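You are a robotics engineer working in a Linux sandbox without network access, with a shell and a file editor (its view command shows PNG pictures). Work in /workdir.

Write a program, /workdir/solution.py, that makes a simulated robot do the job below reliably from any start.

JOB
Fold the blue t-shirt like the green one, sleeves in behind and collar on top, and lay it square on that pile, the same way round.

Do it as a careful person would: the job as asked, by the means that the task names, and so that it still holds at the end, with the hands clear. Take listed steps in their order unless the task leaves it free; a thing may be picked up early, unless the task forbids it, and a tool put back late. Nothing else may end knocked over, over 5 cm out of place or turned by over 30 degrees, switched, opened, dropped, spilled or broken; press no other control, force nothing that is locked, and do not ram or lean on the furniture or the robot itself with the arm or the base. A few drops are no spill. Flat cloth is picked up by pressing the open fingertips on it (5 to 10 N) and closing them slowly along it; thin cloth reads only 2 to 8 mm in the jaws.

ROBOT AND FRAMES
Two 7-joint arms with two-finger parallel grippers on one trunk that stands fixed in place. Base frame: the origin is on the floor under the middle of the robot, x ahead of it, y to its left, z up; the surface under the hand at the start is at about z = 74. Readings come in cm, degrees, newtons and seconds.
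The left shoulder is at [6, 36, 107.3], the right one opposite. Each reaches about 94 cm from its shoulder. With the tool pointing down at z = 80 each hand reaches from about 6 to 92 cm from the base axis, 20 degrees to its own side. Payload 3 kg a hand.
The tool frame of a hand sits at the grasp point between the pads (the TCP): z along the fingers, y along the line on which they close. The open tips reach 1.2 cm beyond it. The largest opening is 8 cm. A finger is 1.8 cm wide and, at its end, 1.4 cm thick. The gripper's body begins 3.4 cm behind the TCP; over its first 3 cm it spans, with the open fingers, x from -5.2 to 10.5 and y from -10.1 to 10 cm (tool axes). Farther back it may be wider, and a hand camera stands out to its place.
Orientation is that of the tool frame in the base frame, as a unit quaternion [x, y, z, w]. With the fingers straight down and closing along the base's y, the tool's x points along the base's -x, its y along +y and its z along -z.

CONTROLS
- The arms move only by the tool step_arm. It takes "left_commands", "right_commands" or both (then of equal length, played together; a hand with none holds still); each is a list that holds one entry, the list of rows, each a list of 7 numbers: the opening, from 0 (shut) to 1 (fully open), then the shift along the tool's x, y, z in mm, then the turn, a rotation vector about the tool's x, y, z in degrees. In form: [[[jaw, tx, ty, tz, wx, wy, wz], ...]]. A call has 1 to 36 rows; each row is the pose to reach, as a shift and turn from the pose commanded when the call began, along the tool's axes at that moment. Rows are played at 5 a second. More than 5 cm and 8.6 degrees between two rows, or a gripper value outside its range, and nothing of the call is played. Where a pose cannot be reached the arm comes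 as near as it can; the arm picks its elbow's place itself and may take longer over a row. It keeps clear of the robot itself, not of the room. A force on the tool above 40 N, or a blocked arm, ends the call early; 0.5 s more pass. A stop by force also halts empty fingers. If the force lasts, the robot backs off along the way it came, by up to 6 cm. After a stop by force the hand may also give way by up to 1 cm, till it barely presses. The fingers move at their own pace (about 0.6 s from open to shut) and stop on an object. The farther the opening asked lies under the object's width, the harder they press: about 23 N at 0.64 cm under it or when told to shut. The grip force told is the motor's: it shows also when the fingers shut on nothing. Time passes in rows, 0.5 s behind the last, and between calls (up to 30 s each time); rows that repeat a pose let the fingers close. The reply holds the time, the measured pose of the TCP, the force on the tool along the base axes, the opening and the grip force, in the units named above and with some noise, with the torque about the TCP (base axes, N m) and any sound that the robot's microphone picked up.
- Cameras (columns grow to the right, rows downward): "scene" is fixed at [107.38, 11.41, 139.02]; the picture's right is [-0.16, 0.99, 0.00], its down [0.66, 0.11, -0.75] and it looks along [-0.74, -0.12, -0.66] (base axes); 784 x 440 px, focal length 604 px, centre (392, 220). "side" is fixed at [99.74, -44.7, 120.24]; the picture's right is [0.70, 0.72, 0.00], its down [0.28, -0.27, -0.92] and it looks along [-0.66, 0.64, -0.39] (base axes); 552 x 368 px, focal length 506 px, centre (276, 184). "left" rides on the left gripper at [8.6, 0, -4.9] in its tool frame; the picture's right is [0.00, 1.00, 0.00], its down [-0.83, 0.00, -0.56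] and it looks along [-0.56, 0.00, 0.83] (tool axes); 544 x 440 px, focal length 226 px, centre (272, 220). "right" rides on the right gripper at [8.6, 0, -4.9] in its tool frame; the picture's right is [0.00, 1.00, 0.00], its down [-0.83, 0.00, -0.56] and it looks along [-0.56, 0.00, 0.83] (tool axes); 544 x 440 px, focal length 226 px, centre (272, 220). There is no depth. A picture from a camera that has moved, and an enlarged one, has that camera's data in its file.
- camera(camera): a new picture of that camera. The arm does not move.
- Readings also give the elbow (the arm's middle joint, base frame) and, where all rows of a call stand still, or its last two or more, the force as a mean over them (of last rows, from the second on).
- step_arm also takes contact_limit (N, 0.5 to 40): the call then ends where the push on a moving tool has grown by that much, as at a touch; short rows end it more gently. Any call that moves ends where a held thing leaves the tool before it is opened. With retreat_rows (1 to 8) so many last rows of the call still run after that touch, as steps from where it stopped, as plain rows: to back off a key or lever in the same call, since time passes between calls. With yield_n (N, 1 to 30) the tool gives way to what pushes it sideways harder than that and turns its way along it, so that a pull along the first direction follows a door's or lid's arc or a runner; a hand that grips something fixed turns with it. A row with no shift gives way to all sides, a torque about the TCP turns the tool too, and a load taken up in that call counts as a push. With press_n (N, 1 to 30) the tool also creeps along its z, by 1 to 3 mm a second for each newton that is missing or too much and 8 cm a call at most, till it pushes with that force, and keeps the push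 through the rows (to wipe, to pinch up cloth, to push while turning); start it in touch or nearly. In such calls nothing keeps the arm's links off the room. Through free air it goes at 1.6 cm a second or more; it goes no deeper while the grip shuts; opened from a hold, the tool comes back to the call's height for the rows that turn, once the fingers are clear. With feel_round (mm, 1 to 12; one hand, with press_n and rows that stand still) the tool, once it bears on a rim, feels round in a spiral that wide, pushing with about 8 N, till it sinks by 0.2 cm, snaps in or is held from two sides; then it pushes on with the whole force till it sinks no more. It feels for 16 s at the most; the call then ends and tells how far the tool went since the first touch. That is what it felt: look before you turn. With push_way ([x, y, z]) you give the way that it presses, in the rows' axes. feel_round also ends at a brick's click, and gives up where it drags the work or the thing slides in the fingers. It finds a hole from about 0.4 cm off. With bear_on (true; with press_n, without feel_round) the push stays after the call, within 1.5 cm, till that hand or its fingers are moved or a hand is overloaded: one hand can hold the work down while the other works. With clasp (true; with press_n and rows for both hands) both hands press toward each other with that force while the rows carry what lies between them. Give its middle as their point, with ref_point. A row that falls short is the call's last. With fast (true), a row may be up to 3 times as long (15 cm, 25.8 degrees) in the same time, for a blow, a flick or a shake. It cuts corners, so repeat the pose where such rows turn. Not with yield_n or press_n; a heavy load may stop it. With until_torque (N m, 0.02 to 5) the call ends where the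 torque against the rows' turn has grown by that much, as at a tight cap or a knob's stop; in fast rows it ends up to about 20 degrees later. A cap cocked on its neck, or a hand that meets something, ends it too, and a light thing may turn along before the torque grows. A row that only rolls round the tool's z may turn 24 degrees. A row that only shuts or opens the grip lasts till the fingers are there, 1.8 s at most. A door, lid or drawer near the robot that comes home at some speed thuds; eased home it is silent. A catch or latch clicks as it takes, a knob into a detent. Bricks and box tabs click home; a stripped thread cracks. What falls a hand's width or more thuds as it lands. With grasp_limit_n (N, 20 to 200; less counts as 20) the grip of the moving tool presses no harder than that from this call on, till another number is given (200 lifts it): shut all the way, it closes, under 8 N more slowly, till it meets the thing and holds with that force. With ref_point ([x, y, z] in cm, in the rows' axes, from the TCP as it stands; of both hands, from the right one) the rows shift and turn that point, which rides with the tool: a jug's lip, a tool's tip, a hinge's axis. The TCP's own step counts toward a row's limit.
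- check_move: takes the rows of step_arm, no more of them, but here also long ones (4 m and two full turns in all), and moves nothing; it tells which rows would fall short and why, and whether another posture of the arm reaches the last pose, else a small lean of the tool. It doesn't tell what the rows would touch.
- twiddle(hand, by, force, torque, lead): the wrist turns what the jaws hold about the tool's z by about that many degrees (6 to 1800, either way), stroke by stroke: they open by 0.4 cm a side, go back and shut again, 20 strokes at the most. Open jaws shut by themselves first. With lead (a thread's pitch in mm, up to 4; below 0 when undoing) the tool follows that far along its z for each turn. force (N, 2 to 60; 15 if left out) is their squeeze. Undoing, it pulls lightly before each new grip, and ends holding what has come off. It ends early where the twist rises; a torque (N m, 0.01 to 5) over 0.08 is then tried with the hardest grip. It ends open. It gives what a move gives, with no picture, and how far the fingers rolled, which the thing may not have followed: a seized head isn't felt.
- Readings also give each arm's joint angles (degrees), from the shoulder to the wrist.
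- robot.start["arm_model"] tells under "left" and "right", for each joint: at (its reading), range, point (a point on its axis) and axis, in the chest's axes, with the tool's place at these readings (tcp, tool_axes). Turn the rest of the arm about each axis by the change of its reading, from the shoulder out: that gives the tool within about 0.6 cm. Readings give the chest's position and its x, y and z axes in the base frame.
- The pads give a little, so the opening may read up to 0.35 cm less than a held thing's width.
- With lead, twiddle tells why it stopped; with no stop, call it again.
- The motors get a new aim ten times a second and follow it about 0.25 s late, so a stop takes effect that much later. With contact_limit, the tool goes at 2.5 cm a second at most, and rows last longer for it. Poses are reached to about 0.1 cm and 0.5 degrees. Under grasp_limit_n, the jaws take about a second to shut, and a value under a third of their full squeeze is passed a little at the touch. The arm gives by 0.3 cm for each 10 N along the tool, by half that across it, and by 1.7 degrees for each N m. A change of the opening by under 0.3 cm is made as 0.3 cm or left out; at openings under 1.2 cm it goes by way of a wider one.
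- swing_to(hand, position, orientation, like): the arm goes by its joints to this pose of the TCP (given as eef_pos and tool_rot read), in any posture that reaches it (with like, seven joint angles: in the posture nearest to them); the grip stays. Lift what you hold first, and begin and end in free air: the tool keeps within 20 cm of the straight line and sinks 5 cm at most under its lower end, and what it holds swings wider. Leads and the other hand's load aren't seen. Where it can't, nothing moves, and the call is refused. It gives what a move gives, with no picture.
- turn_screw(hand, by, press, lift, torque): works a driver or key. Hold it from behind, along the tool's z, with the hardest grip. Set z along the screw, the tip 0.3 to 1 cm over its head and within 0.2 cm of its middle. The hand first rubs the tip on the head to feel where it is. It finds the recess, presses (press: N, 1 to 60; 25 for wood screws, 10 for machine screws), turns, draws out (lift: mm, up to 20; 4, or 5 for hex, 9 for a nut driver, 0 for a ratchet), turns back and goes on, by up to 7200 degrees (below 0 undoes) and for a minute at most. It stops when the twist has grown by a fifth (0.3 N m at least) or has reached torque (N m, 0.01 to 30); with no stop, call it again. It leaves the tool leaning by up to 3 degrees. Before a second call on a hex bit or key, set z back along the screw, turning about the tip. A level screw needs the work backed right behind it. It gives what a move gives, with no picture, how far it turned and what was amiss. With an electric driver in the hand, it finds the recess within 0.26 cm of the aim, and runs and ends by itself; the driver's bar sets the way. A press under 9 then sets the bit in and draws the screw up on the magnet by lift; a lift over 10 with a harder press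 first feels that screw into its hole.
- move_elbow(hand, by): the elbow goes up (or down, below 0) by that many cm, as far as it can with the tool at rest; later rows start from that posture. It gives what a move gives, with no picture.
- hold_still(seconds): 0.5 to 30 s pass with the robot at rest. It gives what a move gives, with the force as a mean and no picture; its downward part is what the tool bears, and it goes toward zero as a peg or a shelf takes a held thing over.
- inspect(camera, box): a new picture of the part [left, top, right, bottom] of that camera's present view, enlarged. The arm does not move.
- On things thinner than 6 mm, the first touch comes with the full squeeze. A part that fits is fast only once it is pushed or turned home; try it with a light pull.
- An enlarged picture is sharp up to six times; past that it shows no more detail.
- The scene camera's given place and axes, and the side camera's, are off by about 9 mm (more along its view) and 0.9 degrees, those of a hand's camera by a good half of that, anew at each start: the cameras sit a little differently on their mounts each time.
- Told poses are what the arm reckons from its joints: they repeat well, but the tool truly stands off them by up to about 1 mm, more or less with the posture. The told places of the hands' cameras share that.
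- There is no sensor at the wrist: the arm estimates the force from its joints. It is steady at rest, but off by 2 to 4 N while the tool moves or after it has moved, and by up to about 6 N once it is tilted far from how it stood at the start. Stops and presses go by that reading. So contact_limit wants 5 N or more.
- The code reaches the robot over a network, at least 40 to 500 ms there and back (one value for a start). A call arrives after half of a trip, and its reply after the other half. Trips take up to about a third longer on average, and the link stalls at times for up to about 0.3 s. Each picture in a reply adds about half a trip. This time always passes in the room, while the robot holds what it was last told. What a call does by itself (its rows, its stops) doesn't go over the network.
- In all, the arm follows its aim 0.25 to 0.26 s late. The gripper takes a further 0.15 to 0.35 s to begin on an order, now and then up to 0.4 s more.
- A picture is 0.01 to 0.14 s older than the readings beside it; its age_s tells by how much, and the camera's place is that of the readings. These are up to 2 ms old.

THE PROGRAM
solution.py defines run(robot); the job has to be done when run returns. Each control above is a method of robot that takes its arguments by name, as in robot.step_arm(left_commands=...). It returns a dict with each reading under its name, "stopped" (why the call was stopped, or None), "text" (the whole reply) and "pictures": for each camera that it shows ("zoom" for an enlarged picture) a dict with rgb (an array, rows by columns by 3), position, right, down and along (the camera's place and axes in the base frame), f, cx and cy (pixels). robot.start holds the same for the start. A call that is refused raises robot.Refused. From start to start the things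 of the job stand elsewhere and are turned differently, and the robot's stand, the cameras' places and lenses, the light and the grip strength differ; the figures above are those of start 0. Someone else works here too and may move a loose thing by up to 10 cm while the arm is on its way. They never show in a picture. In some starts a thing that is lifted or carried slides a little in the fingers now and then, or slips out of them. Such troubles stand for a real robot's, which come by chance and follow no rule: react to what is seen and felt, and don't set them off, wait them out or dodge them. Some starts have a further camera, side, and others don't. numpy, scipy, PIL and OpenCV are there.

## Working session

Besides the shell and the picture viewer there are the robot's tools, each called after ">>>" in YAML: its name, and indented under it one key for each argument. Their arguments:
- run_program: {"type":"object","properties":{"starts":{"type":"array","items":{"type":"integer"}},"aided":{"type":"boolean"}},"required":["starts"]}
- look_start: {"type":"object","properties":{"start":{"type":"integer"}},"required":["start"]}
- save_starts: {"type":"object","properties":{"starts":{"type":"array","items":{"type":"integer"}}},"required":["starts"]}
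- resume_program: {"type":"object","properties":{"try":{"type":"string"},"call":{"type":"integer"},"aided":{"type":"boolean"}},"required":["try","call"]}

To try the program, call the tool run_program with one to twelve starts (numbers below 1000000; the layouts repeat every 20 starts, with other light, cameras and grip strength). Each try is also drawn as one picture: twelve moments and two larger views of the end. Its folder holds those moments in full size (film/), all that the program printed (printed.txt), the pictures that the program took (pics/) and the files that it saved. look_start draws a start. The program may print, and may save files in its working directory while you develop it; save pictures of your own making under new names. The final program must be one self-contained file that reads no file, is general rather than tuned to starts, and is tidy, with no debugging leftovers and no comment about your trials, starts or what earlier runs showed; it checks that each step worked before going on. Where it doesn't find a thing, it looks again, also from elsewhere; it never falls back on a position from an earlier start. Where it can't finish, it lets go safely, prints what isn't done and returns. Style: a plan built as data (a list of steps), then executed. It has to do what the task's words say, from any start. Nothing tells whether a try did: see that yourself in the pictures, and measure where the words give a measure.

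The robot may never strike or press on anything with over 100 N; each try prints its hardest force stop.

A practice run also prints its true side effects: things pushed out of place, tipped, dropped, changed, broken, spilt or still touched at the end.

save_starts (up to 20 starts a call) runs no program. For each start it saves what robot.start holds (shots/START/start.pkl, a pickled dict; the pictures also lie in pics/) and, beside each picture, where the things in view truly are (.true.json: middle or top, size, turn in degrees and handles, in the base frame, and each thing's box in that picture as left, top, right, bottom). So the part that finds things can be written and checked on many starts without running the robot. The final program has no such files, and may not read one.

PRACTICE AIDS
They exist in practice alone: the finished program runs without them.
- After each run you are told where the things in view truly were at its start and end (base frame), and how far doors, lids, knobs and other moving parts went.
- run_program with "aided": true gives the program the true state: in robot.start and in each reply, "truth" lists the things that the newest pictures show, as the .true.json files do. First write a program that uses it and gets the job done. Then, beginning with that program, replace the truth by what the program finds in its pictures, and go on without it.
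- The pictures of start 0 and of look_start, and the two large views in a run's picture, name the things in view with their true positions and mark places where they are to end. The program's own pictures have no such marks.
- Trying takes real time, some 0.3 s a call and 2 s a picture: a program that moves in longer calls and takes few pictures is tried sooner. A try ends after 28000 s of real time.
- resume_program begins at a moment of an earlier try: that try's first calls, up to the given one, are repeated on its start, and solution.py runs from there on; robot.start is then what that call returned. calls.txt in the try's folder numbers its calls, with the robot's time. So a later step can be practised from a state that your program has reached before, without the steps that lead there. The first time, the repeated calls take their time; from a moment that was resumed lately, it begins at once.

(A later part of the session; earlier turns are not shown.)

View /workdir/tmp/m0.png

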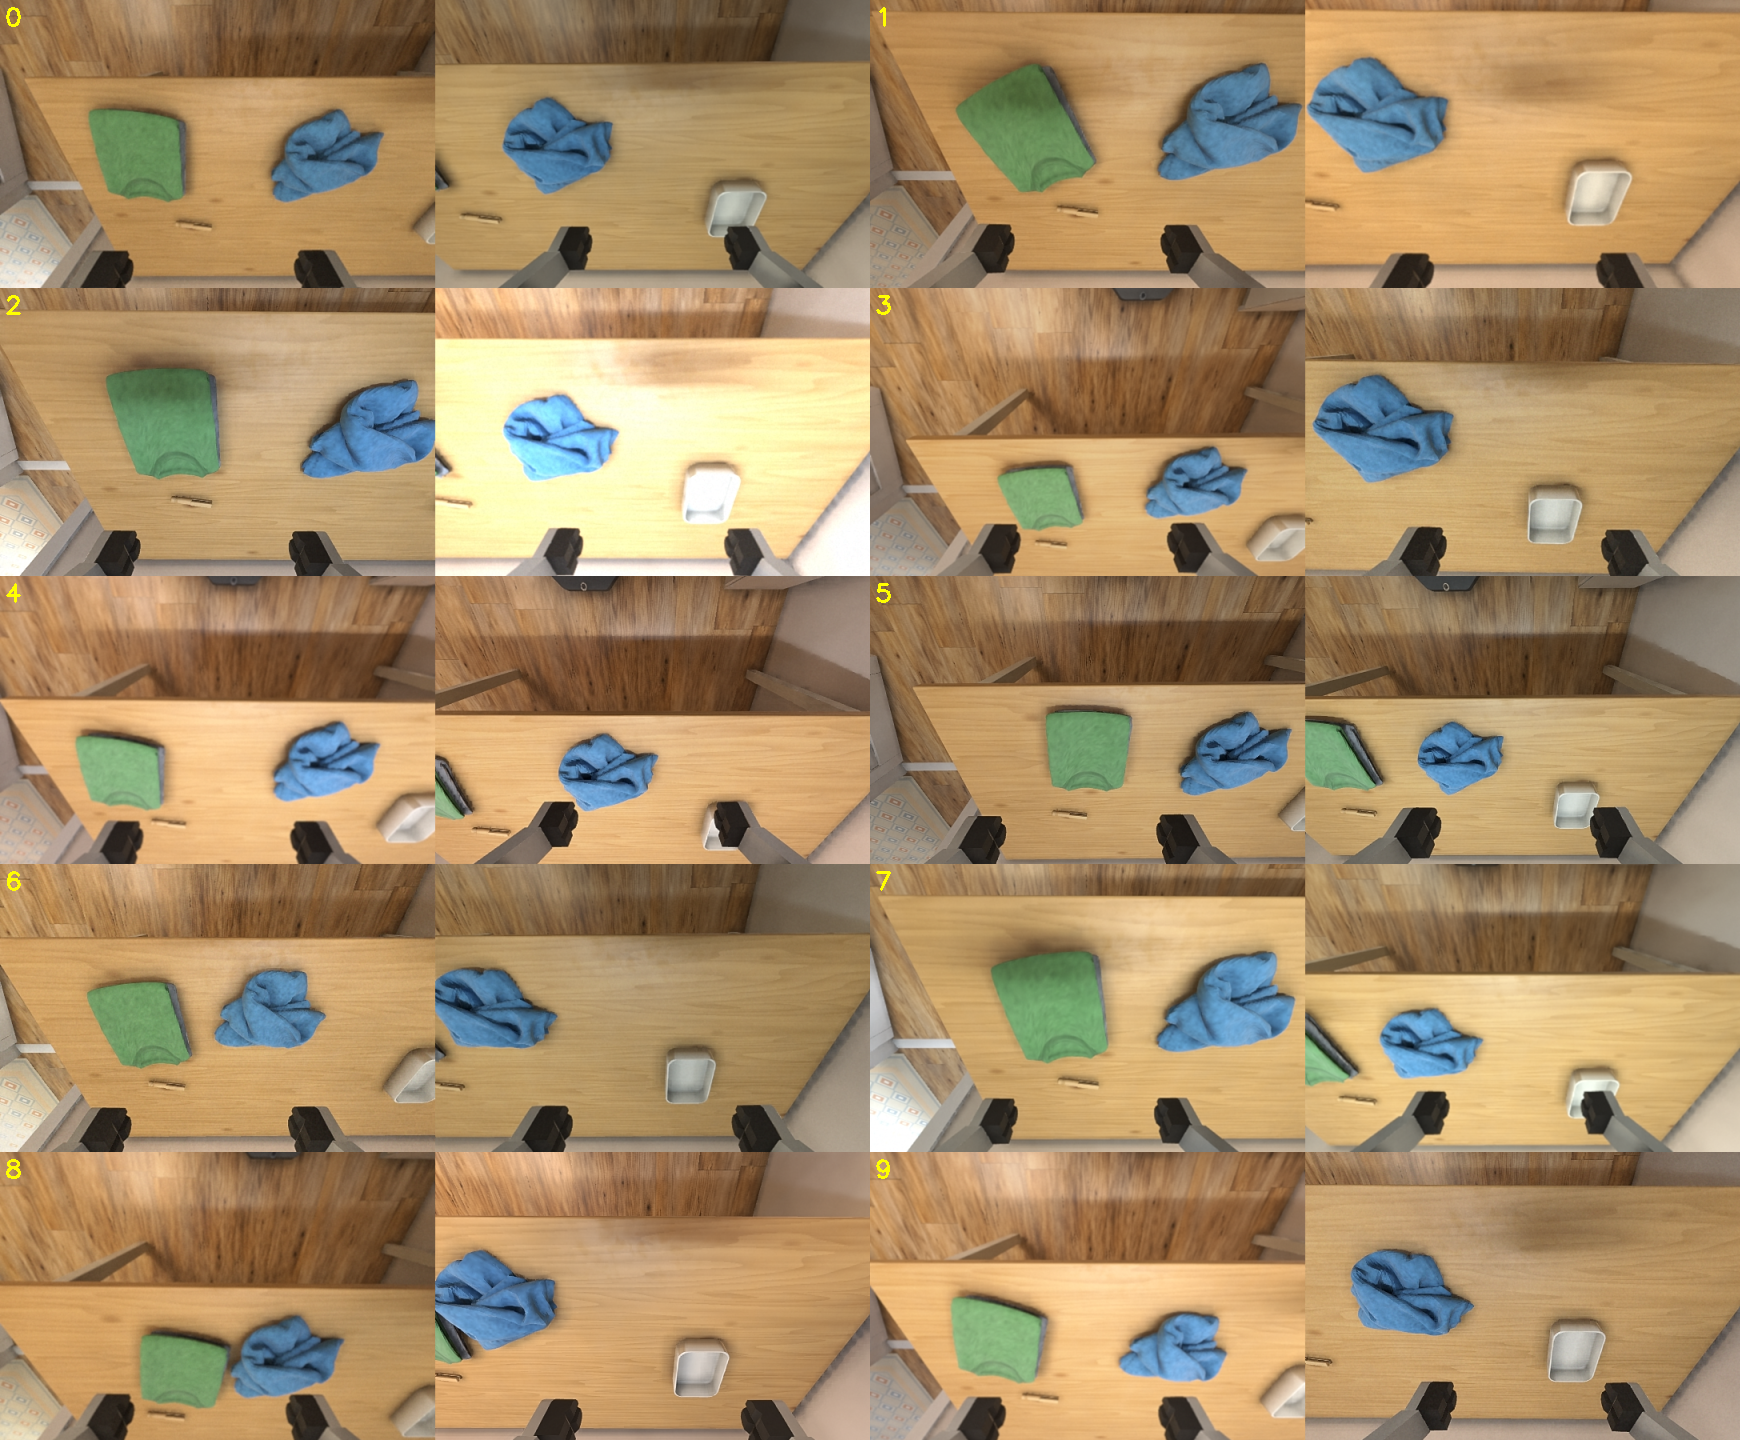

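View /workdir/tmp/m1.png

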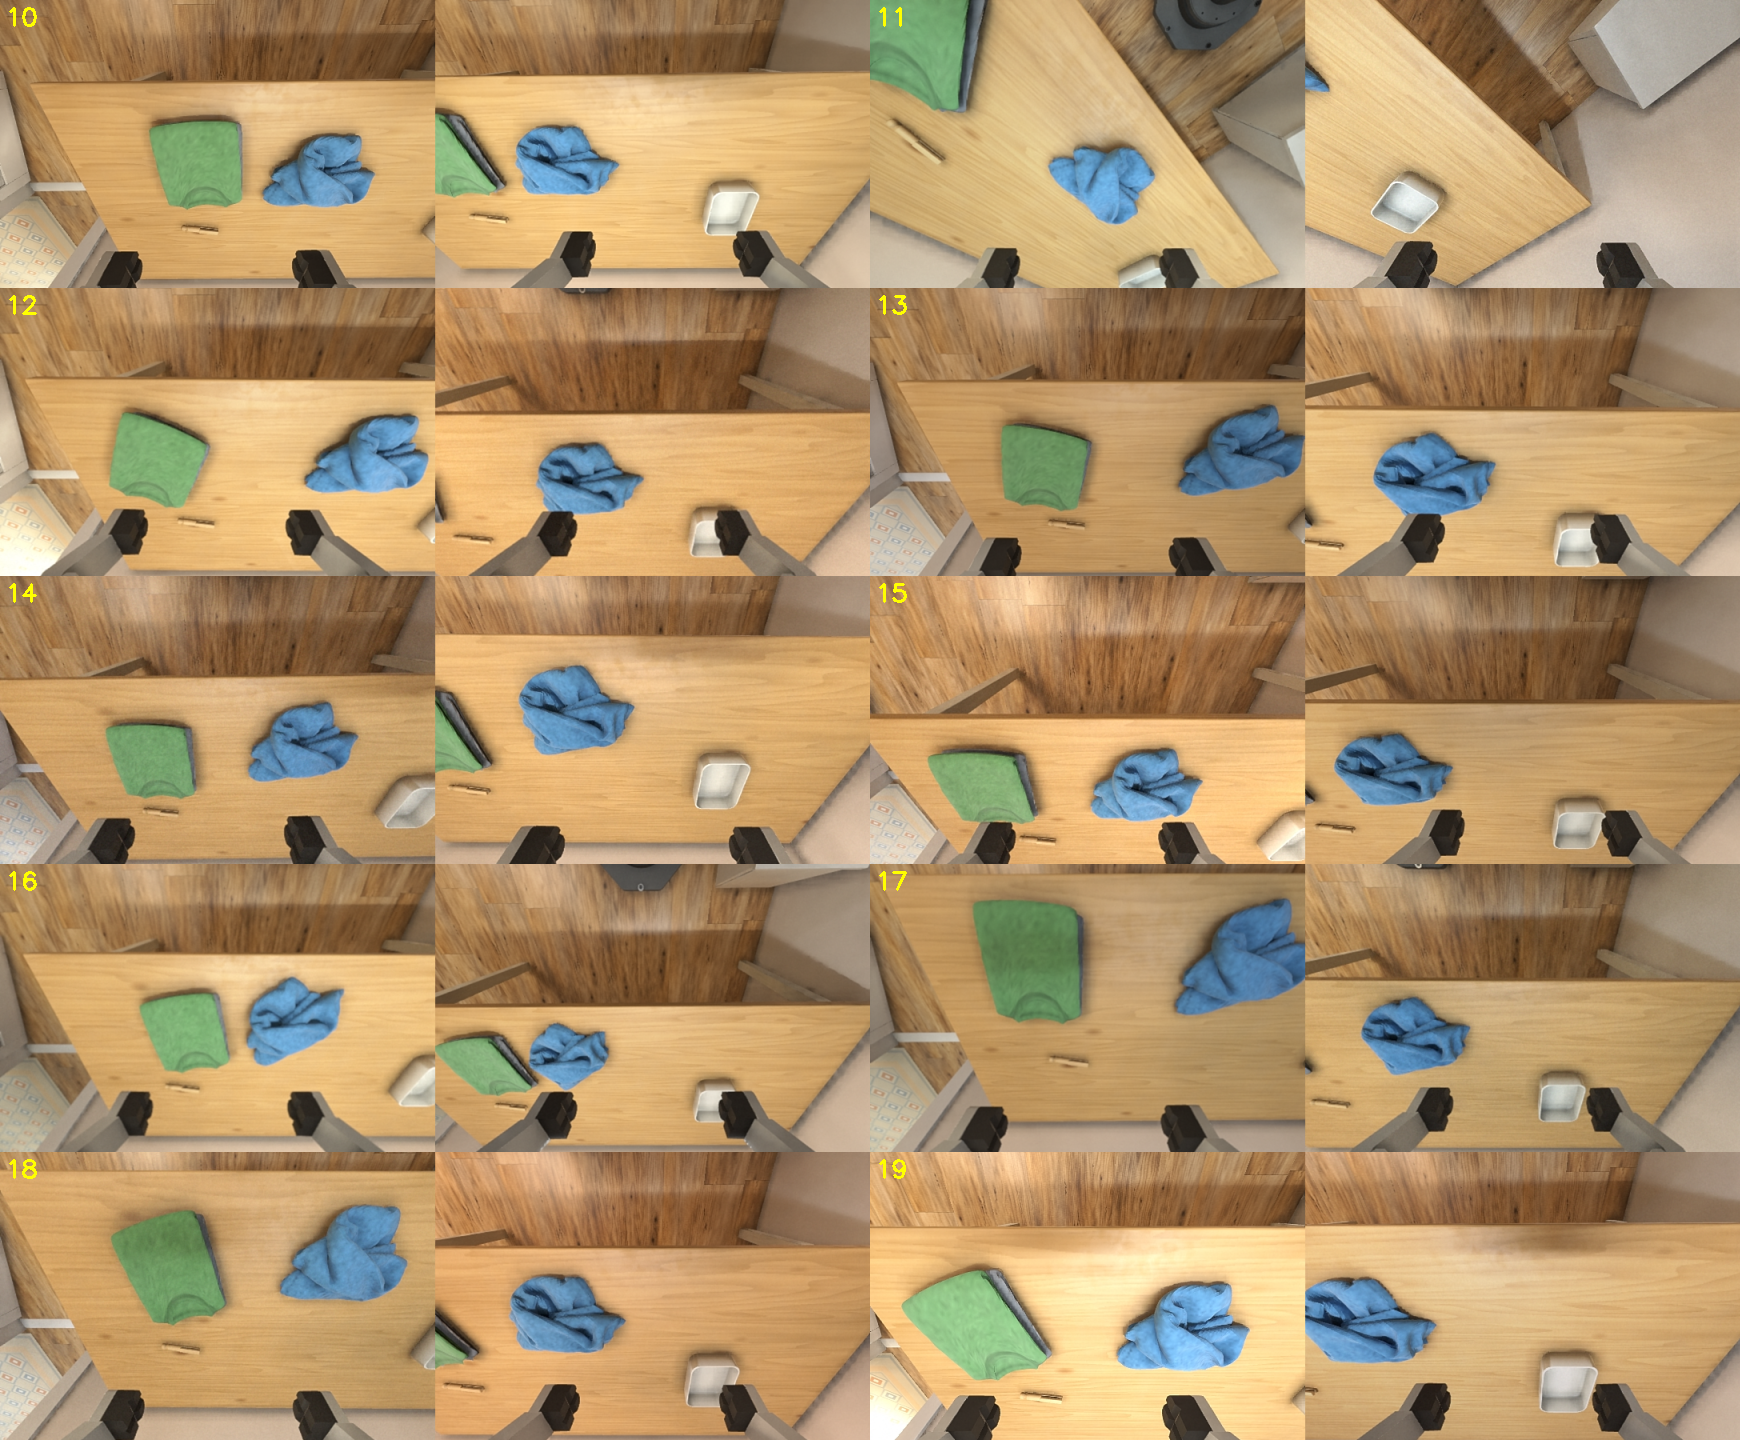

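```bash
cd /workdir; python3 - <<'E'
import json,glob,pickle
for s in range(20):
    T={}
    for f in glob.glob(f'shots/{s}/pics/*.true.json'):
        for t in json.load(open(f))['things']: T[t['name']]=t
    d=pickle.load(open(f'shots/{s}/start.pkl','rb'))
    print(s, d['left_eef_pos'], d['right_eef_pos'], d['chest position'], list(d['pictures']), d['pictures']['scene']['position'], d['pictures']['left']['f'])
    for n,t in T.items():
        t.pop('box',None); t.pop('corners',None); t.pop('name'); print('   ',n,t)
E
```

```text
0 [58.13, 24.41, 106.13] [55.66, -20.54, 107.69] [-0.0, 0.01, 107.31] ['scene', 'right', 'left', 'side'] [107.38  11.41 139.02] 225.7
    blue t-shirt {'centre': [68.2, 2.8, 76.6], 'top_z': 81.3, 'own_corners': [[70.1, 2.5, 74.1], [65.6, 7.4, 74.1], [62.8, 10.6, 74.5], [76.1, -3.2, 74.1]], 'lies_open': 0.24, 'neck': [66.0, 14.0, 74.1]}
    folded green t-shirt {'centre': [67.4, -37.0, 77.1], 'size': [18.9, 22.9, 2.1], 'yaw': -96.0, 'tilt': 0, 'foot_top_z': [76.1, 78.2]}
    folded grey t-shirt {'centre': [68.4, -37.3, 75.0], 'size': [18.9, 22.9, 2.1], 'yaw': -99.0, 'tilt': 0, 'foot_top_z': [73.8, 76.2]}
1 [64.09, 27.35, 106.71] [63.48, -24.99, 103.27] [0.01, -0.01, 107.32] ['scene', 'right', 'left', 'side'] [ 21.78  56.4  131.33] 225.7
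    blue t-shirt {'centre': [68.4, 0.3, 76.6], 'top_z': 81.3, 'own_corners': [[70.2, -0.2, 74.1], [66.5, 5.3, 74.1], [64.1, 8.8, 74.5], [75.5, -6.6, 74.1]], 'lies_open': 0.24, 'neck': [67.6, 11.8, 74.1]}
    folded green t-shirt {'centre': [69.9, -35.4, 77.1], 'size': [18.9, 22.9, 2.1], 'yaw': -66.0, 'tilt': 0, 'foot_top_z': [76.1, 78.2]}
    folded grey t-shirt {'centre': [70.6, -34.7, 75.0], 'size': [18.9, 22.9, 2.1], 'yaw': -68.0, 'tilt': 0, 'foot_top_z': [73.8, 76.2]}
    wooden peg {'centre': [90.0, -27.5, 74.8], 'size': [1.7, 11.0, 1.7], 'yaw': -10.0, 'tilt': 0, 'foot_top_z': [74.0, 75.7]}
    tub {'centre': [85.0, 45.5, 76.5], 'size': [12.0, 17.0, 5.0], 'yaw': -90.0, 'tilt': 0, 'foot_top_z': [74.0, 79.0]}
2 [60.47, 26.29, 106.67] [63.26, -25.92, 104.41] [0.01, -0.01, 107.31] ['scene', 'right', 'left', 'side'] [ 95.33 -42.06 138.76] 225.7
    blue t-shirt {'centre': [71.2, 4.6, 76.6], 'top_z': 81.3, 'own_corners': [[72.9, 3.8, 74.1], [69.9, 9.8, 74.1], [68.0, 13.5, 74.5], [77.3, -3.2, 74.1]], 'lies_open': 0.24, 'neck': [71.9, 16.0, 74.1]}
    folded green t-shirt {'centre': [69.6, -34.8, 77.1], 'size': [18.9, 22.9, 2.1], 'yaw': -87.0, 'tilt': 0, 'foot_top_z': [76.1, 78.2]}
    folded grey t-shirt {'centre': [70.7, -34.2, 75.0], 'size': [18.9, 22.9, 2.1], 'yaw': -90.0, 'tilt': 0, 'foot_top_z': [73.8, 76.2]}
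    wooden peg {'centre': [90.0, -32.5, 74.8], 'size': [1.7, 11.0, 1.7], 'yaw': -10.0, 'tilt': 0, 'foot_top_z': [74.0, 75.7]}
    tub {'centre': [85.0, 40.5, 76.5], 'size': [12.0, 17.0, 5.0], 'yaw': -90.0, 'tilt': 0, 'foot_top_z': [74.0, 79.0]}
3 [61.11, 28.18, 102.85] [46.46, -24.29, 105.86] [0.01, -0.01, 107.3] ['scene', 'right', 'left', 'side'] [ 90.48 -51.91 135.14] 225.7
    blue t-shirt {'centre': [69.4, 1.3, 76.6], 'top_z': 81.3, 'own_corners': [[71.2, 0.8, 74.1], [67.5, 6.3, 74.1], [65.1, 9.8, 74.5], [76.4, -5.6, 74.1]], 'lies_open': 0.24, 'neck': [68.7, 12.8, 74.1]}
    tub {'centre': [90.0, 35.5, 76.5], 'size': [12.0, 17.0, 5.0], 'yaw': -90.0, 'tilt': 0, 'foot_top_z': [74.0, 79.0]}
    folded green t-shirt {'centre': [73.4, -36.4, 77.1], 'size': [18.9, 22.9, 2.1], 'yaw': -82.0, 'tilt': 0, 'foot_top_z': [76.1, 78.2]}
    folded grey t-shirt {'centre': [74.6, -35.4, 75.0], 'size': [18.9, 22.9, 2.1], 'yaw': -85.0, 'tilt': 0, 'foot_top_z': [73.8, 76.2]}
4 [45.11, 28.62, 102.72] [47.94, -7.48, 105.2] [-0.01, -0.02, 107.29] ['scene', 'right', 'left', 'side'] [107.29  -6.81 129.29] 225.7
    blue t-shirt {'centre': [66.7, 17.2, 76.6], 'top_z': 81.3, 'own_corners': [[68.5, 16.9, 74.1], [64.3, 22.0, 74.1], [61.6, 25.3, 74.5], [74.3, 11.0, 74.1]], 'lies_open': 0.24, 'neck': [64.9, 28.6, 74.1]}
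    folded green t-shirt {'centre': [69.4, -30.0, 77.1], 'size': [18.9, 22.9, 2.1], 'yaw': -100.0, 'tilt': 0, 'foot_top_z': [76.1, 78.2]}
    folded grey t-shirt {'centre': [70.4, -30.3, 75.0], 'size': [18.9, 22.9, 2.1], 'yaw': -103.0, 'tilt': 0, 'foot_top_z': [73.8, 76.2]}
5 [46.26, 33.95, 110.17] [49.86, -17.17, 105.83] [-0.0, -0.0, 107.29] ['scene', 'right', 'left', 'side'] [106.36  49.49 129.93] 225.7
    blue t-shirt {'centre': [68.2, 16.9, 76.6], 'top_z': 81.3, 'own_corners': [[70.1, 16.7, 74.1], [65.3, 21.4, 74.1], [62.3, 24.4, 74.5], [76.5, 11.5, 74.1]], 'lies_open': 0.24, 'neck': [65.2, 28.0, 74.1]}
    folded green t-shirt {'centre': [66.4, -16.7, 77.1], 'size': [18.9, 22.9, 2.1], 'yaw': -92.0, 'tilt': 0, 'foot_top_z': [76.1, 78.2]}
    folded grey t-shirt {'centre': [67.4, -16.6, 75.0], 'size': [18.9, 22.9, 2.1], 'yaw': -94.0, 'tilt': 0, 'foot_top_z': [73.8, 76.2]}
6 [56.38, 30.94, 108.21] [56.04, -17.67, 108.68] [-0.01, -0.0, 107.31] ['scene', 'right', 'left', 'side'] [ 92.24 -24.72 146.48] 225.7
    blue t-shirt {'centre': [66.9, -5.6, 76.6], 'top_z': 81.3, 'own_corners': [[68.4, -6.8, 74.1], [66.9, -0.3, 74.1], [65.9, 3.8, 74.5], [71.0, -14.6, 74.1]], 'lies_open': 0.24, 'neck': [70.3, 5.4, 74.1]}
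    folded green t-shirt {'centre': [69.8, -34.1, 77.1], 'size': [18.9, 22.9, 2.1], 'yaw': -83.0, 'tilt': 0, 'foot_top_z': [76.1, 78.2]}
    folded grey t-shirt {'centre': [71.0, -33.2, 75.0], 'size': [18.9, 22.9, 2.1], 'yaw': -86.0, 'tilt': 0, 'foot_top_z': [73.8, 76.2]}
    tub {'centre': [85.0, 40.5, 76.5], 'size': [12.0, 17.0, 5.0], 'yaw': -90.0, 'tilt': 0, 'foot_top_z': [74.0, 79.0]}
7 [50.19, 20.03, 106.23] [62.24, -30.35, 102.44] [0.0, -0.01, 107.31] ['scene', 'right', 'left', 'side'] [ 92.27 -49.4  137.1 ] 225.7
    blue t-shirt {'centre': [69.2, -3.6, 76.6], 'top_z': 81.3, 'own_corners': [[70.9, -4.4, 74.1], [68.2, 1.7, 74.1], [66.5, 5.5, 74.5], [74.9, -11.6, 74.1]], 'lies_open': 0.24, 'neck': [70.6, 7.9, 74.1]}
    folded green t-shirt {'centre': [69.6, -36.1, 77.1], 'size': [18.9, 22.9, 2.1], 'yaw': -82.0, 'tilt': 0, 'foot_top_z': [76.1, 78.2]}
    folded grey t-shirt {'centre': [70.7, -35.0, 75.0], 'size': [18.9, 22.9, 2.1], 'yaw': -84.0, 'tilt': 0, 'foot_top_z': [73.8, 76.2]}
    wooden peg {'centre': [90.0, -32.5, 74.8], 'size': [1.7, 11.0, 1.7], 'yaw': -10.0, 'tilt': 0, 'foot_top_z': [74.0, 75.7]}
8 [57.33, 24.12, 105.6] [47.43, -23.34, 99.83] [0.01, -0.0, 107.3] ['scene', 'right', 'left', 'side'] [ 86.8  -51.23 129.02] 225.7
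    blue t-shirt {'centre': [67.8, -9.3, 76.6], 'top_z': 81.3, 'own_corners': [[69.7, -9.7, 74.1], [65.5, -4.5, 74.1], [62.9, -1.2, 74.5], [75.4, -15.7, 74.1]], 'lies_open': 0.24, 'neck': [66.3, 2.1, 74.1]}
    folded green t-shirt {'centre': [71.2, -30.7, 77.1], 'size': [18.9, 22.9, 2.1], 'yaw': -101.0, 'tilt': 0, 'foot_top_z': [76.1, 78.2]}
    folded grey t-shirt {'centre': [72.2, -30.9, 75.0], 'size': [18.9, 22.9, 2.1], 'yaw': -104.0, 'tilt': 0, 'foot_top_z': [73.8, 76.2]}
    tub {'centre': [85.0, 35.5, 76.5], 'size': [12.0, 17.0, 5.0], 'yaw': -90.0, 'tilt': 0, 'foot_top_z': [74.0, 79.0]}
9 [61.94, 18.15, 106.4] [50.64, -28.75, 103.56] [0.01, -0.0, 107.32] ['scene', 'right', 'left', 'side'] [ 96.21 -43.89 137.9 ] 225.7
    blue t-shirt {'centre': [71.2, -7.7, 76.6], 'top_z': 81.3, 'own_corners': [[72.6, -9.0, 74.1], [71.7, -2.4, 74.1], [71.1, 1.8, 74.5], [74.5, -17.1, 74.1]], 'lies_open': 0.24, 'neck': [75.7, 2.9, 74.1]}
    folded green t-shirt {'centre': [68.8, -48.3, 77.1], 'size': [18.9, 22.9, 2.1], 'yaw': -106.0, 'tilt': 0, 'foot_top_z': [76.1, 78.2]}
    folded grey t-shirt {'centre': [69.8, -48.2, 75.0], 'size': [18.9, 22.9, 2.1], 'yaw': -109.0, 'tilt': 0, 'foot_top_z': [73.8, 76.2]}
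    tub {'centre': [85.0, 30.5, 76.5], 'size': [12.0, 17.0, 5.0], 'yaw': -90.0, 'tilt': 0, 'foot_top_z': [74.0, 79.0]}
10 [61.28, 20.08, 108.77] [60.44, -27.12, 105.93] [-0.01, 0.01, 107.3] ['scene', 'right', 'left', 'side'] [104.3   34.79 136.24] 225.7
    blue t-shirt {'centre': [76.2, -3.7, 76.6], 'top_z': 81.3, 'own_corners': [[77.7, -4.8, 74.1], [76.0, 1.6, 74.1], [74.8, 5.7, 74.5], [80.5, -12.6, 74.1]], 'lies_open': 0.24, 'neck': [79.2, 7.4, 74.1]}
    folded green t-shirt {'centre': [73.4, -30.9, 77.1], 'size': [18.9, 22.9, 2.1], 'yaw': -86.0, 'tilt': 0, 'foot_top_z': [76.1, 78.2]}
    folded grey t-shirt {'centre': [74.6, -30.3, 75.0], 'size': [18.9, 22.9, 2.1], 'yaw': -89.0, 'tilt': 0, 'foot_top_z': [73.8, 76.2]}
11 [62.92, -1.2, 108.03] [35.04, -51.7, 104.6] [-0.02, -0.01, 107.31] ['scene', 'right', 'left', 'side'] [112.46 -29.75 138.17] 225.7
    blue t-shirt {'centre': [50.5, -47.7, 76.6], 'top_z': 81.3, 'own_corners': [[50.6, -49.6, 74.1], [54.4, -44.1, 74.1], [56.8, -40.6, 74.5], [46.5, -56.8, 74.1]], 'lies_open': 0.24, 'neck': [60.9, -42.9, 74.1]}
    folded green t-shirt {'centre': [21.7, -77.9, 77.1], 'size': [18.9, 22.9, 2.1], 'yaw': -119.0, 'tilt': 0, 'foot_top_z': [76.1, 78.2]}
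    folded grey t-shirt {'centre': [23.2, -77.7, 75.0], 'size': [18.9, 22.9, 2.1], 'yaw': -122.0, 'tilt': 0, 'foot_top_z': [73.8, 76.2]}
12 [47.64, 28.07, 102.5] [53.37, -21.25, 103.55] [0.01, -0.03, 107.28] ['scene', 'right', 'left', 'side'] [ 88.92 -35.47 141.76] 225.7
    blue t-shirt {'centre': [67.7, 12.1, 76.6], 'top_z': 81.3, 'own_corners': [[69.2, 11.0, 74.1], [67.2, 17.4, 74.1], [65.8, 21.4, 74.5], [72.5, 3.5, 74.1]], 'lies_open': 0.24, 'neck': [70.1, 23.3, 74.1]}
    folded green t-shirt {'centre': [68.9, -34.9, 77.1], 'size': [18.9, 22.9, 2.1], 'yaw': -114.0, 'tilt': 0, 'foot_top_z': [76.1, 78.2]}
    folded grey t-shirt {'centre': [69.8, -34.4, 75.0], 'size': [18.9, 22.9, 2.1], 'yaw': -117.0, 'tilt': 0, 'foot_top_z': [73.8, 76.2]}
13 [49.14, 25.29, 99.7] [53.88, -25.79, 104.99] [0.0, -0.02, 107.32] ['scene', 'right', 'left', 'side'] [ 90.06 -35.94 144.15] 225.7
    blue t-shirt {'centre': [66.5, 6.4, 76.6], 'top_z': 81.3, 'own_corners': [[68.3, 5.9, 74.1], [64.6, 11.4, 74.1], [62.2, 14.9, 74.5], [73.5, -0.6, 74.1]], 'lies_open': 0.24, 'neck': [65.9, 17.9, 74.1]}
    folded green t-shirt {'centre': [70.1, -36.2, 77.1], 'size': [18.9, 22.9, 2.1], 'yaw': -102.0, 'tilt': 0, 'foot_top_z': [76.1, 78.2]}
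    folded grey t-shirt {'centre': [71.1, -36.4, 75.0], 'size': [18.9, 22.9, 2.1], 'yaw': -104.0, 'tilt': 0, 'foot_top_z': [73.8, 76.2]}
14 [57.9, 17.01, 109.32] [51.94, -20.16, 106.56] [-0.0, -0.01, 107.29] ['scene', 'right', 'left', 'side'] [106.49 -20.19 133.07] 225.7
    blue t-shirt {'centre': [67.0, -0.9, 76.6], 'top_z': 81.3, 'own_corners': [[68.7, -1.7, 74.1], [65.8, 4.4, 74.1], [64.0, 8.1, 74.5], [72.8, -8.8, 74.1]], 'lies_open': 0.24, 'neck': [68.0, 10.6, 74.1]}
    folded green t-shirt {'centre': [70.7, -34.8, 77.1], 'size': [18.9, 22.9, 2.1], 'yaw': -91.0, 'tilt': 0, 'foot_top_z': [76.1, 78.2]}
    folded grey t-shirt {'centre': [71.7, -34.6, 75.0], 'size': [18.9, 22.9, 2.1], 'yaw': -94.0, 'tilt': 0, 'foot_top_z': [73.8, 76.2]}
15 [53.24, 31.31, 102.08] [51.22, -12.32, 99.99] [-0.01, 0.01, 107.3] ['scene', 'right', 'left', 'side'] [106.89 -13.94 136.31] 225.7
    blue t-shirt {'centre': [72.9, -0.2, 76.6], 'top_z': 81.3, 'own_corners': [[74.6, -1.2, 74.1], [72.2, 5.1, 74.1], [70.6, 9.0, 74.5], [78.2, -8.5, 74.1]], 'lies_open': 0.24, 'neck': [74.8, 11.1, 74.1]}
    folded green t-shirt {'centre': [72.8, -34.4, 77.1], 'size': [18.9, 22.9, 2.1], 'yaw': -90.0, 'tilt': 0, 'foot_top_z': [76.1, 78.2]}
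    folded grey t-shirt {'centre': [73.8, -34.1, 75.0], 'size': [18.9, 22.9, 2.1], 'yaw': -93.0, 'tilt': 0, 'foot_top_z': [73.8, 76.2]}
16 [40.75, 4.88, 110.39] [53.47, -36.15, 108.35] [-0.0, -0.0, 107.3] ['scene', 'right', 'left', 'side'] [ 94.5  -59.1  136.18] 225.7
    blue t-shirt {'centre': [67.0, -19.3, 76.6], 'top_z': 81.3, 'own_corners': [[68.9, -19.3, 74.1], [63.6, -15.2, 74.1], [60.2, -12.7, 74.5], [75.9, -23.6, 74.1]], 'lies_open': 0.24, 'neck': [62.6, -8.7, 74.1]}
    folded green t-shirt {'centre': [69.8, -43.5, 77.1], 'size': [18.9, 22.9, 2.1], 'yaw': -80.0, 'tilt': 0, 'foot_top_z': [76.1, 78.2]}
    folded grey t-shirt {'centre': [70.9, -42.3, 75.0], 'size': [18.9, 22.9, 2.1], 'yaw': -83.0, 'tilt': 0, 'foot_top_z': [73.8, 76.2]}
17 [48.76, 44.23, 105.73] [64.87, -12.57, 108.72] [0.0, -0.02, 107.3] ['scene', 'right', 'left', 'side'] [103.56  36.05 149.97] 225.7
    blue t-shirt {'centre': [65.6, 18.1, 76.6], 'top_z': 81.3, 'own_corners': [[67.4, 17.4, 74.1], [64.1, 23.2, 74.1], [61.9, 26.8, 74.5], [72.1, 10.7, 74.1]], 'lies_open': 0.24, 'neck': [65.7, 29.6, 74.1]}
    folded green t-shirt {'centre': [65.8, -22.6, 77.1], 'size': [18.9, 22.9, 2.1], 'yaw': -93.0, 'tilt': 0, 'foot_top_z': [76.1, 78.2]}
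    folded grey t-shirt {'centre': [66.8, -22.6, 75.0], 'size': [18.9, 22.9, 2.1], 'yaw': -95.0, 'tilt': 0, 'foot_top_z': [73.8, 76.2]}
    wooden peg {'centre': [90.0, -17.5, 74.8], 'size': [1.7, 11.0, 1.7], 'yaw': -10.0, 'tilt': 0, 'foot_top_z': [74.0, 75.7]}
18 [53.12, 19.99, 104.6] [64.01, -26.86, 109.69] [0.01, -0.01, 107.31] ['scene', 'right', 'left', 'side'] [107.68 -24.72 139.28] 225.7
    blue t-shirt {'centre': [66.2, -0.6, 76.6], 'top_z': 81.3, 'own_corners': [[67.7, -1.7, 74.1], [66.2, 4.8, 74.1], [65.2, 8.9, 74.5], [70.3, -9.6, 74.1]], 'lies_open': 0.24, 'neck': [69.6, 10.4, 74.1]}
    folded green t-shirt {'centre': [68.8, -36.2, 77.1], 'size': [18.9, 22.9, 2.1], 'yaw': -75.0, 'tilt': 0, 'foot_top_z': [76.1, 78.2]}
    folded grey t-shirt {'centre': [69.7, -35.0, 75.0], 'size': [18.9, 22.9, 2.1], 'yaw': -78.0, 'tilt': 0, 'foot_top_z': [73.8, 76.2]}
    wooden peg {'centre': [90.0, -37.5, 74.8], 'size': [1.7, 11.0, 1.7], 'yaw': -10.0, 'tilt': 0, 'foot_top_z': [74.0, 75.7]}
19 [57.02, 25.42, 100.62] [56.4, -25.65, 100.19] [-0.01, 0.0, 107.29] ['scene', 'right', 'left', 'side'] [106.83  16.65 138.49] 225.7
    blue t-shirt {'centre': [69.6, -7.1, 76.6], 'top_z': 81.3, 'own_corners': [[71.2, -8.2, 74.1], [69.3, -1.8, 74.1], [68.0, 2.3, 74.5], [74.2, -15.8, 74.1]], 'lies_open': 0.24, 'neck': [72.4, 4.1, 74.1]}
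    folded green t-shirt {'centre': [68.9, -44.9, 77.1], 'size': [18.9, 22.9, 2.1], 'yaw': -69.0, 'tilt': 0, 'foot_top_z': [76.1, 78.2]}
    folded grey t-shirt {'centre': [69.8, -44.0, 75.0], 'size': [18.9, 22.9, 2.1], 'yaw': -72.0, 'tilt': 0, 'foot_top_z': [73.8, 76.2]}
    tub {'centre': [85.0, 35.5, 76.5], 'size': [12.0, 17.0, 5.0], 'yaw': -90.0, 'tilt': 0, 'foot_top_z': [74.0, 79.0]}
    wooden peg {'centre': [90.0, -37.5, 74.8], 'size': [1.7, 11.0, 1.7], 'yaw': -10.0, 'tilt': 0, 'foot_top_z': [74.0, 75.7]}
```

```bash
cd /workdir; mkdir -p dev; cat > dev/lib0.py <<'E'
import time, pickle
import numpy as np, cv2
from scipy.spatial.transform import Rotation as Rot, Slerp

DOWN = Rot.from_quat([0, 1, 0, 0])
def ori(yaw=0, pitch=0, roll=0):
    """pitch>0: fingers lean forward (along yaw direction)"""
    return Rot.from_euler('z', yaw, degrees=True) * Rot.from_euler('y', -pitch, degrees=True) * Rot.from_euler('x', roll, degrees=True) * DOWN

class Rig:
    def __init__(s, robot):
        s.r = robot; s.last = robot.start; s.t0=time.time(); s.n=0
        s.jaw = {h: (1.0 if s.last[h+'_gripper_width']>7.5 else (0.0 if s.last[h+'_gripper_width']<1.2 else s.last[h+'_gripper_width']/8)) for h in ('left','right')}
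        s.cmd = {}
        s.sync()
    def sync(s, hands=('left','right')):
        for h in hands: s.cmd[h] = s.pose(h)
    def pose(s, h):
        return np.array(s.last[h+'_eef_pos'], float), Rot.from_quat(s.last[h+'_tool_rot'])
    def log(s, tag):
        L=s.last
        print(f"[{time.time()-s.t0:6.0f}s clk {L['clock']:6.1f}] {tag}", *[f"{h[0]}:{np.round(L[h+'_eef_pos'],1).tolist()} F{np.round(L[h+'_force'],1).tolist()} w{L[h+'_gripper_width']:.2f}" for h in ('left','right')], L['stopped'] or '', flush=True)
    def play(s, tracks, **kw):
        n = max(len(t) for t in tracks.values())
        tracks = {h: t + [t[-1]]*(n-len(t)) for h,t in tracks.items()}
        for i in range(0, n, 36):
            args = {}
            for h,t in tracks.items():
                p0,R0 = s.cmd[h]
                args[h+'_commands'] = [[[float(j), *map(float,R0.inv().apply(p-p0)*10), *map(float,(R0.inv()*R).as_rotvec(degrees=True))] for p,R,j in t[i:i+36]]]
            s.last = s.r.step_arm(**args, **kw)
            for h,t in tracks.items():
                p,R,j = t[i:i+36][-1]
                s.jaw[h]=j; s.cmd[h]=(p,R)
                q,Q=s.pose(h)
                if s.last['stopped'] or 'press_n' in kw or np.linalg.norm(q-p)>0.8: s.sync([h])
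            if s.last['stopped']: break
        return s.last
    def go(s, step=4.5, tag='', turn=8.0, **kw):
        """left=[(pos,R,jaw),...] waypoints; synchronised"""
        ways = {h: kw.pop(h) for h in ('left','right') if h in kw}
        ways = {h: (w if isinstance(w,list) else [w]) for h,w in ways.items()}
        cur = {h: (*s.cmd[h], s.jaw[h]) for h in ways}
        tracks = {h: [] for h in ways}
        for k in range(max(len(w) for w in ways.values())):
            nxt={}
            for h,w in ways.items():
                p,R,j = (tuple(w[min(k,len(w)-1)])+(None,None))[:3]
                nxt[h]=(cur[h][0] if p is None else np.array(p,float), cur[h][1] if R is None else R, cur[h][2] if j is None else j)
            n = max(max(np.linalg.norm(nxt[h][0]-cur[h][0])/step, np.degrees((cur[h][1].inv()*nxt[h][1]).magnitude())/turn) for h in ways)
            n = max(1,int(np.ceil(n)))
            for h in ways:
                rv=(cur[h][1].inv()*nxt[h][1]).as_rotvec()
                for i in range(1,n+1):
                    a=i/n
                    tracks[h].append((cur[h][0]*(1-a)+nxt[h][0]*a, cur[h][1]*Rot.from_rotvec(rv*a), cur[h][2]*(1-a)+nxt[h][2]*a))
            cur=nxt
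        s.play(tracks, **kw); s.log(tag)
        return s.last
    def pic(s, cam, name=None, box=None):
        r = s.r.inspect(camera=cam, box=box) if box else s.r.camera(camera=cam)
        p = r['pictures']['zoom' if box else cam]
        if name:
            cv2.imwrite(name+'.png', p['rgb'][:,:,::-1]); pickle.dump(dict(p, truth=r.get('truth')), open(name+'.pkl','wb'))
        return p
def project(p, X):
    d=np.asarray(X,float)-p['position']; z=d@p['along']
    return np.stack([p['cx']+p['f']*(d@p['right'])/z, p['cy']+p['f']*(d@p['down'])/z],-1)
def blue(r):
    for t in r.get('truth') or []:
        if t['name']=='blue t-shirt': return t
E
cat > dev/e1.py <<'E'
def run(robot):
    g=Rig(robot)
    print(type(robot.start.get('truth')), robot.start.get('truth'))
    g.go(left=([50,30,120],ori(0,-10)), right=([62,-20,115],ori(0,-25)), tag='up')
    print(g.last.keys(), list(g.last['pictures'])); print(g.last['text'])
    t=time.time(); p=g.pic('right','a'); print('pic',time.time()-t)
    t=time.time(); p2=g.pic('right','b',[0,0,544,440]); print('pic',time.time()-t,p2['rgb'].shape,p2['f'])
    for nm,c in (('pile',[67.4,-37,78]),('heap',[68.2,2.8,76])):
        u,v=project(p,c)
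        p2=g.pic('right',nm,[int(u-90),int(v-90),int(u+90),int(v+90)]); print(p2['rgb'].shape,p2['f'])
    g.go(right=([68,1,86],ori(0),0.7), left=([45,40,110],ori(0)),tag='over')
    g.go(right=([68,1,74.5],ori(0),0.7),contact_limit=6,tag='down')
    g.go(right=[(None,None,0.0)]*3,tag='close')
    p=g.pose('right')[0]
    g.go(right=[(p+[0,0,20],None),([66,-5,135],None)],tag='lift')
    print(g.last['text'])
    g.go(left=([55,40,105],ori(-70,50)),tag='look')
    g.pic('left','hang'); g.pic('scene','hang_scene'); g.pic('side','hang_side');g.pic('right','hang_r')
    g.log('end')
E
cat dev/lib0.py dev/e1.py > solution.py
```

```text
(no output)
```

>>> run_program:
  starts: [0]
  aided: true

```text
start 0: the program ran to its end; ended at 25 s after 14 calls; force stops 0; side effects: wh tee is still touched; picture: runs/002_start0/film.png
truly, at the start (base frame, cm): blue t-shirt middle [68.2, 2.8, 76.6], its own corners (two of the hem, then the upper outer ends) [[70.1, 2.5, 74.1], [65.6, 7.4, 74.1], [62.8, 10.6, 74.5], [76.1, -3.2, 74.1]], the middle of its top edge [66.0, 14.0, 74.1], 24% lying open; folded green t-shirt middle [67.4, -37.0, 77.1], turned -96.0 degrees; folded grey t-shirt middle [68.4, -37.3, 75.0], turned -99.0 degrees
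truly, at the end (base frame, cm): blue t-shirt middle [66.9, -3.6, 119.1], its own corners (two of the hem, then the upper outer ends) [[68.0, -7.6, 104.2], [64.6, -3.6, 111.0], [61.9, -2.2, 114.7], [72.7, -4.4, 114.3]], the middle of its top edge [65.1, 2.4, 111.2], 15% lying open; tub middle [85.0, 45.5, 76.5], turned -90.0 degrees
8, -14.6, 3.8, 113.7, 2.1, 90.6, 6.2]
left_elbow: [6.0, 35.5, 140.01]
right_eef_pos: [62.04, -19.88, 115.0]
right_tool_rot: [0.0, 0.976, -0.001, -0.216]
right_force: [-2.9, 1.3, -0.7]
right_ft_torque: [-0.2, -0.37, 0.09]
right_gripper_width: 8.01
right_gripper_force: 0.0
right_joint angles: [10.9, 22.3, 3.8, 74.1, 4.8, 107.8, 15.1]
right_elbow: [25.2, -31.81, 133.43]
left joints allow a turn about the tool's z of: [220.0, -110.0]
right joints allow a turn about the tool's z of: [110.0, -230.0]
chest position: [0.02, 0.03, 107.31]
chest axes: [[1.0, 0.0002, -0.0002], [-0.0002, 1.0, -0.0002], [0.0002, 0.0002, 1.0]]
pic 1.728564739227295
pic 1.3440451622009277 (440, 544, 3) 225.7
(440, 544, 3) 551.6
(440, 544, 3) 551.6
[    10s clk    6.9] over l:[45.0, 40.0, 110.0] F[0.9, -1.3, -0.2] w8.01 r:[68.0, 1.0, 86.0] F[-3.5, 0.2, -0.2] w5.61 
[    53s clk   11.8] down l:[45.0, 40.0, 110.0] F[0.0, -1.1, -0.3] w8.01 r:[68.1, 1.0, 77.2] F[-2.7, 0.8, 3.8] w5.59 stopped in row 3 (right hand): the force on the tool changed by as much as was asked; the commanded pose now lies on the row's line, as far along as the tool got
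[    92s clk   15.4] close l:[45.0, 40.0, 110.0] F[-0.4, -1.1, -0.4] w8.01 r:[68.1, 1.0, 77.2] F[-0.3, 1.9, 6.0] w0.82 
[   123s clk   19.3] lift l:[45.0, 40.0, 110.0] F[0.1, 0.1, 0.4] w8.01 r:[66.4, -3.6, 126.5] F[-1.6, 0.4, -0.5] w0.78 
clock: 19.3
left_eef_pos: [45.0, 40.01, 110.0]
left_tool_rot: [0.002, 1.0, -0.001, 0.001]
left_force: [0.1, 0.1, 0.4]
left_ft_torque: [0.13, -0.02, 0.0]
left_gripper_width: 8.01
left_gripper_force: 0.0
left_joint angles: [-1.8, -28.9, -3.7, 143.1, -1.8, 65.7, -4.5]
left_elbow: [-2.09, 36.31, 138.91]
right_eef_pos: [66.44, -3.56, 126.52]
right_tool_rot: [-0.001, 1.0, 0.0, -0.001]
right_force: [-1.6, 0.4, -0.5]
right_ft_torque: [-0.02, -0.24, 0.04]
right_gripper_width: 0.78
right_gripper_force: 21.9
right_joint angles: [26.6, 42.0, 4.9, 26.1, -3.5, 112.0, 28.9]
right_elbow: [30.11, -23.09, 125.31]
right hand out of reach, approached as far as the arm can: row 13 (row 13: the arm is stretched; short by 4.2 cm and 0.0 degrees)
right joints allow a turn about the tool's z of: [90.0, -240.0]
chest position: [-0.0, 0.01, 107.31]
chest axes: [[1.0, 0.0, 0.0], [0.0, 1.0, 0.0], [0.0, 0.0, 1.0]]
[   143s clk   22.4] look l:[55.0, 39.9, 105.0] F[1.4, 0.4, -1.2] w8.01 r:[66.5, -3.5, 126.5] F[-1.2, 1.3, -0.6] w0.78 
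[   160s clk   22.4] end l:[55.0, 39.9, 105.0] F[1.4, 0.4, -1.2] w8.01 r:[66.5, -3.5, 126.5] F[-1.2, 1.3, -0.6] w0.78
```

```bash
cd /workdir; ls -R runs/002_start0 | head -80; cat runs/002_start0/calls.txt; head -20 runs/002_start0/printed.txt | cut -c1-600
```

```text
runs/002_start0:
a.pkl
a.png
b.pkl
b.png
calls.txt
film
film.png
hang.pkl
hang.png
hang_r.pkl
hang_r.png
hang_scene.pkl
hang_scene.png
hang_side.pkl
hang_side.png
heap.pkl
heap.png
pics
pile.pkl
pile.png
printed.txt
solution.py

runs/002_start0/film:
00_0s.png
01_0s.png
02_7s.png
03_7s.png
04_15s.png
05_15s.png
06_22s.png
07_22s.png
08_23s.png
09_23s.png
10_25s.png
11_25s.png

runs/002_start0/pics:
000_left.json
000_left.png
000_right.json
000_right.png
000_scene.json
000_scene.png
000_side.json
000_side.png
002_right.json
002_right.png
003_zoom.json
003_zoom.png
004_zoom.json
004_zoom.png
005_zoom.json
005_zoom.png
014_left.json
014_left.png
015_scene.json
015_scene.png
016_side.json
016_side.png
017_right.json
017_right.png
1 1.7 s step_arm
2 2.1 s camera
3 2.7 s inspect
4 3.3 s inspect
5 4.0 s inspect
6 6.9 s step_arm
7 11.8 s step_arm
8 15.4 s step_arm
9 19.3 s step_arm
10 22.4 s step_arm
11 22.8 s camera
12 23.4 s camera
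13 24.0 s camera
14 24.7 s camera
<class 'list'> [{'name': 'blue t-shirt', 'centre': [68.2, 2.8, 76.6], 'corners': [[56.6, 4.1, 74.5], [63.6, -6.2, 77.1], [79.7, -4.3, 74.7], [69.4, 14.2, 74.8]], 'top_z': 81.3, 'own_corners': [[70.1, 2.5, 74.1], [65.6, 7.4, 74.1], [62.8, 10.6, 74.5], [76.1, -3.2, 74.1]], 'lies_open': 0.24, 'neck': [66.0, 14.0, 74.1]}, {'name': 'folded green t-shirt', 'centre': [67.4, -37.0, 77.1], 'size': [18.9, 22.9, 2.1], 'yaw': -96.0, 'tilt': 0, 'foot_top_z': [76.1, 78.2]}, {'name': 'folded grey t-shirt', 'centre': [68.4, -37.3, 75.0], 'size': [18.9, 22.9, 2.1], 'yaw': -99.0, 'tilt': 0, 'foot_top_z': [73.8,
[     1s clk    1.7] up l:[50.0, 30.0, 120.1] F[0.7, 0.9, -0.4] w8.01 r:[62.0, -19.9, 115.0] F[-2.9, 1.3, -0.7] w8.01 
dict_keys(['stopped', 'text', 'clock', 'left_eef_pos', 'left_tool_rot', 'left_force', 'left_ft_torque', 'left_gripper_width', 'left_gripper_force', 'left_joint angles', 'left_elbow', 'right_eef_pos', 'right_tool_rot', 'right_force', 'right_ft_torque', 'right_gripper_width', 'right_gripper_force', 'right_joint angles', 'right_elbow', "left joints allow a turn about the tool's z of", "right joints allow a turn about the tool's z of", 'chest position', 'chest axes', 'truth', 'pictures']) []
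clock: 1.7
left_eef_pos: [50.01, 30.05, 120.06]
left_tool_rot: [0.001, 0.996, -0.001, -0.086]
left_force: [0.7, 0.9, -0.4]
left_ft_torque: [-0.03, 0.05, 0.05]
left_gripper_width: 8.01
left_gripper_force: 0.2
left_joint angles: [2.8, -14.6, 3.8, 113.7, 2.1, 90.6, 6.2]
left_elbow: [6.0, 35.5, 140.01]
right_eef_pos: [62.04, -19.88, 115.0]
right_tool_rot: [0.0, 0.976, -0.001, -0.216]
right_force: [-2.9, 1.3, -0.7]
right_ft_torque: [-0.2, -0.37, 0.09]
right_gripper_width: 8.01
right_gripper_force: 0.0
right_joint angles: [10.9, 22.3, 3.8, 74.1, 4.8, 107.8, 15.1]
right_elbow: [25.2, -31.81, 133.43]
```

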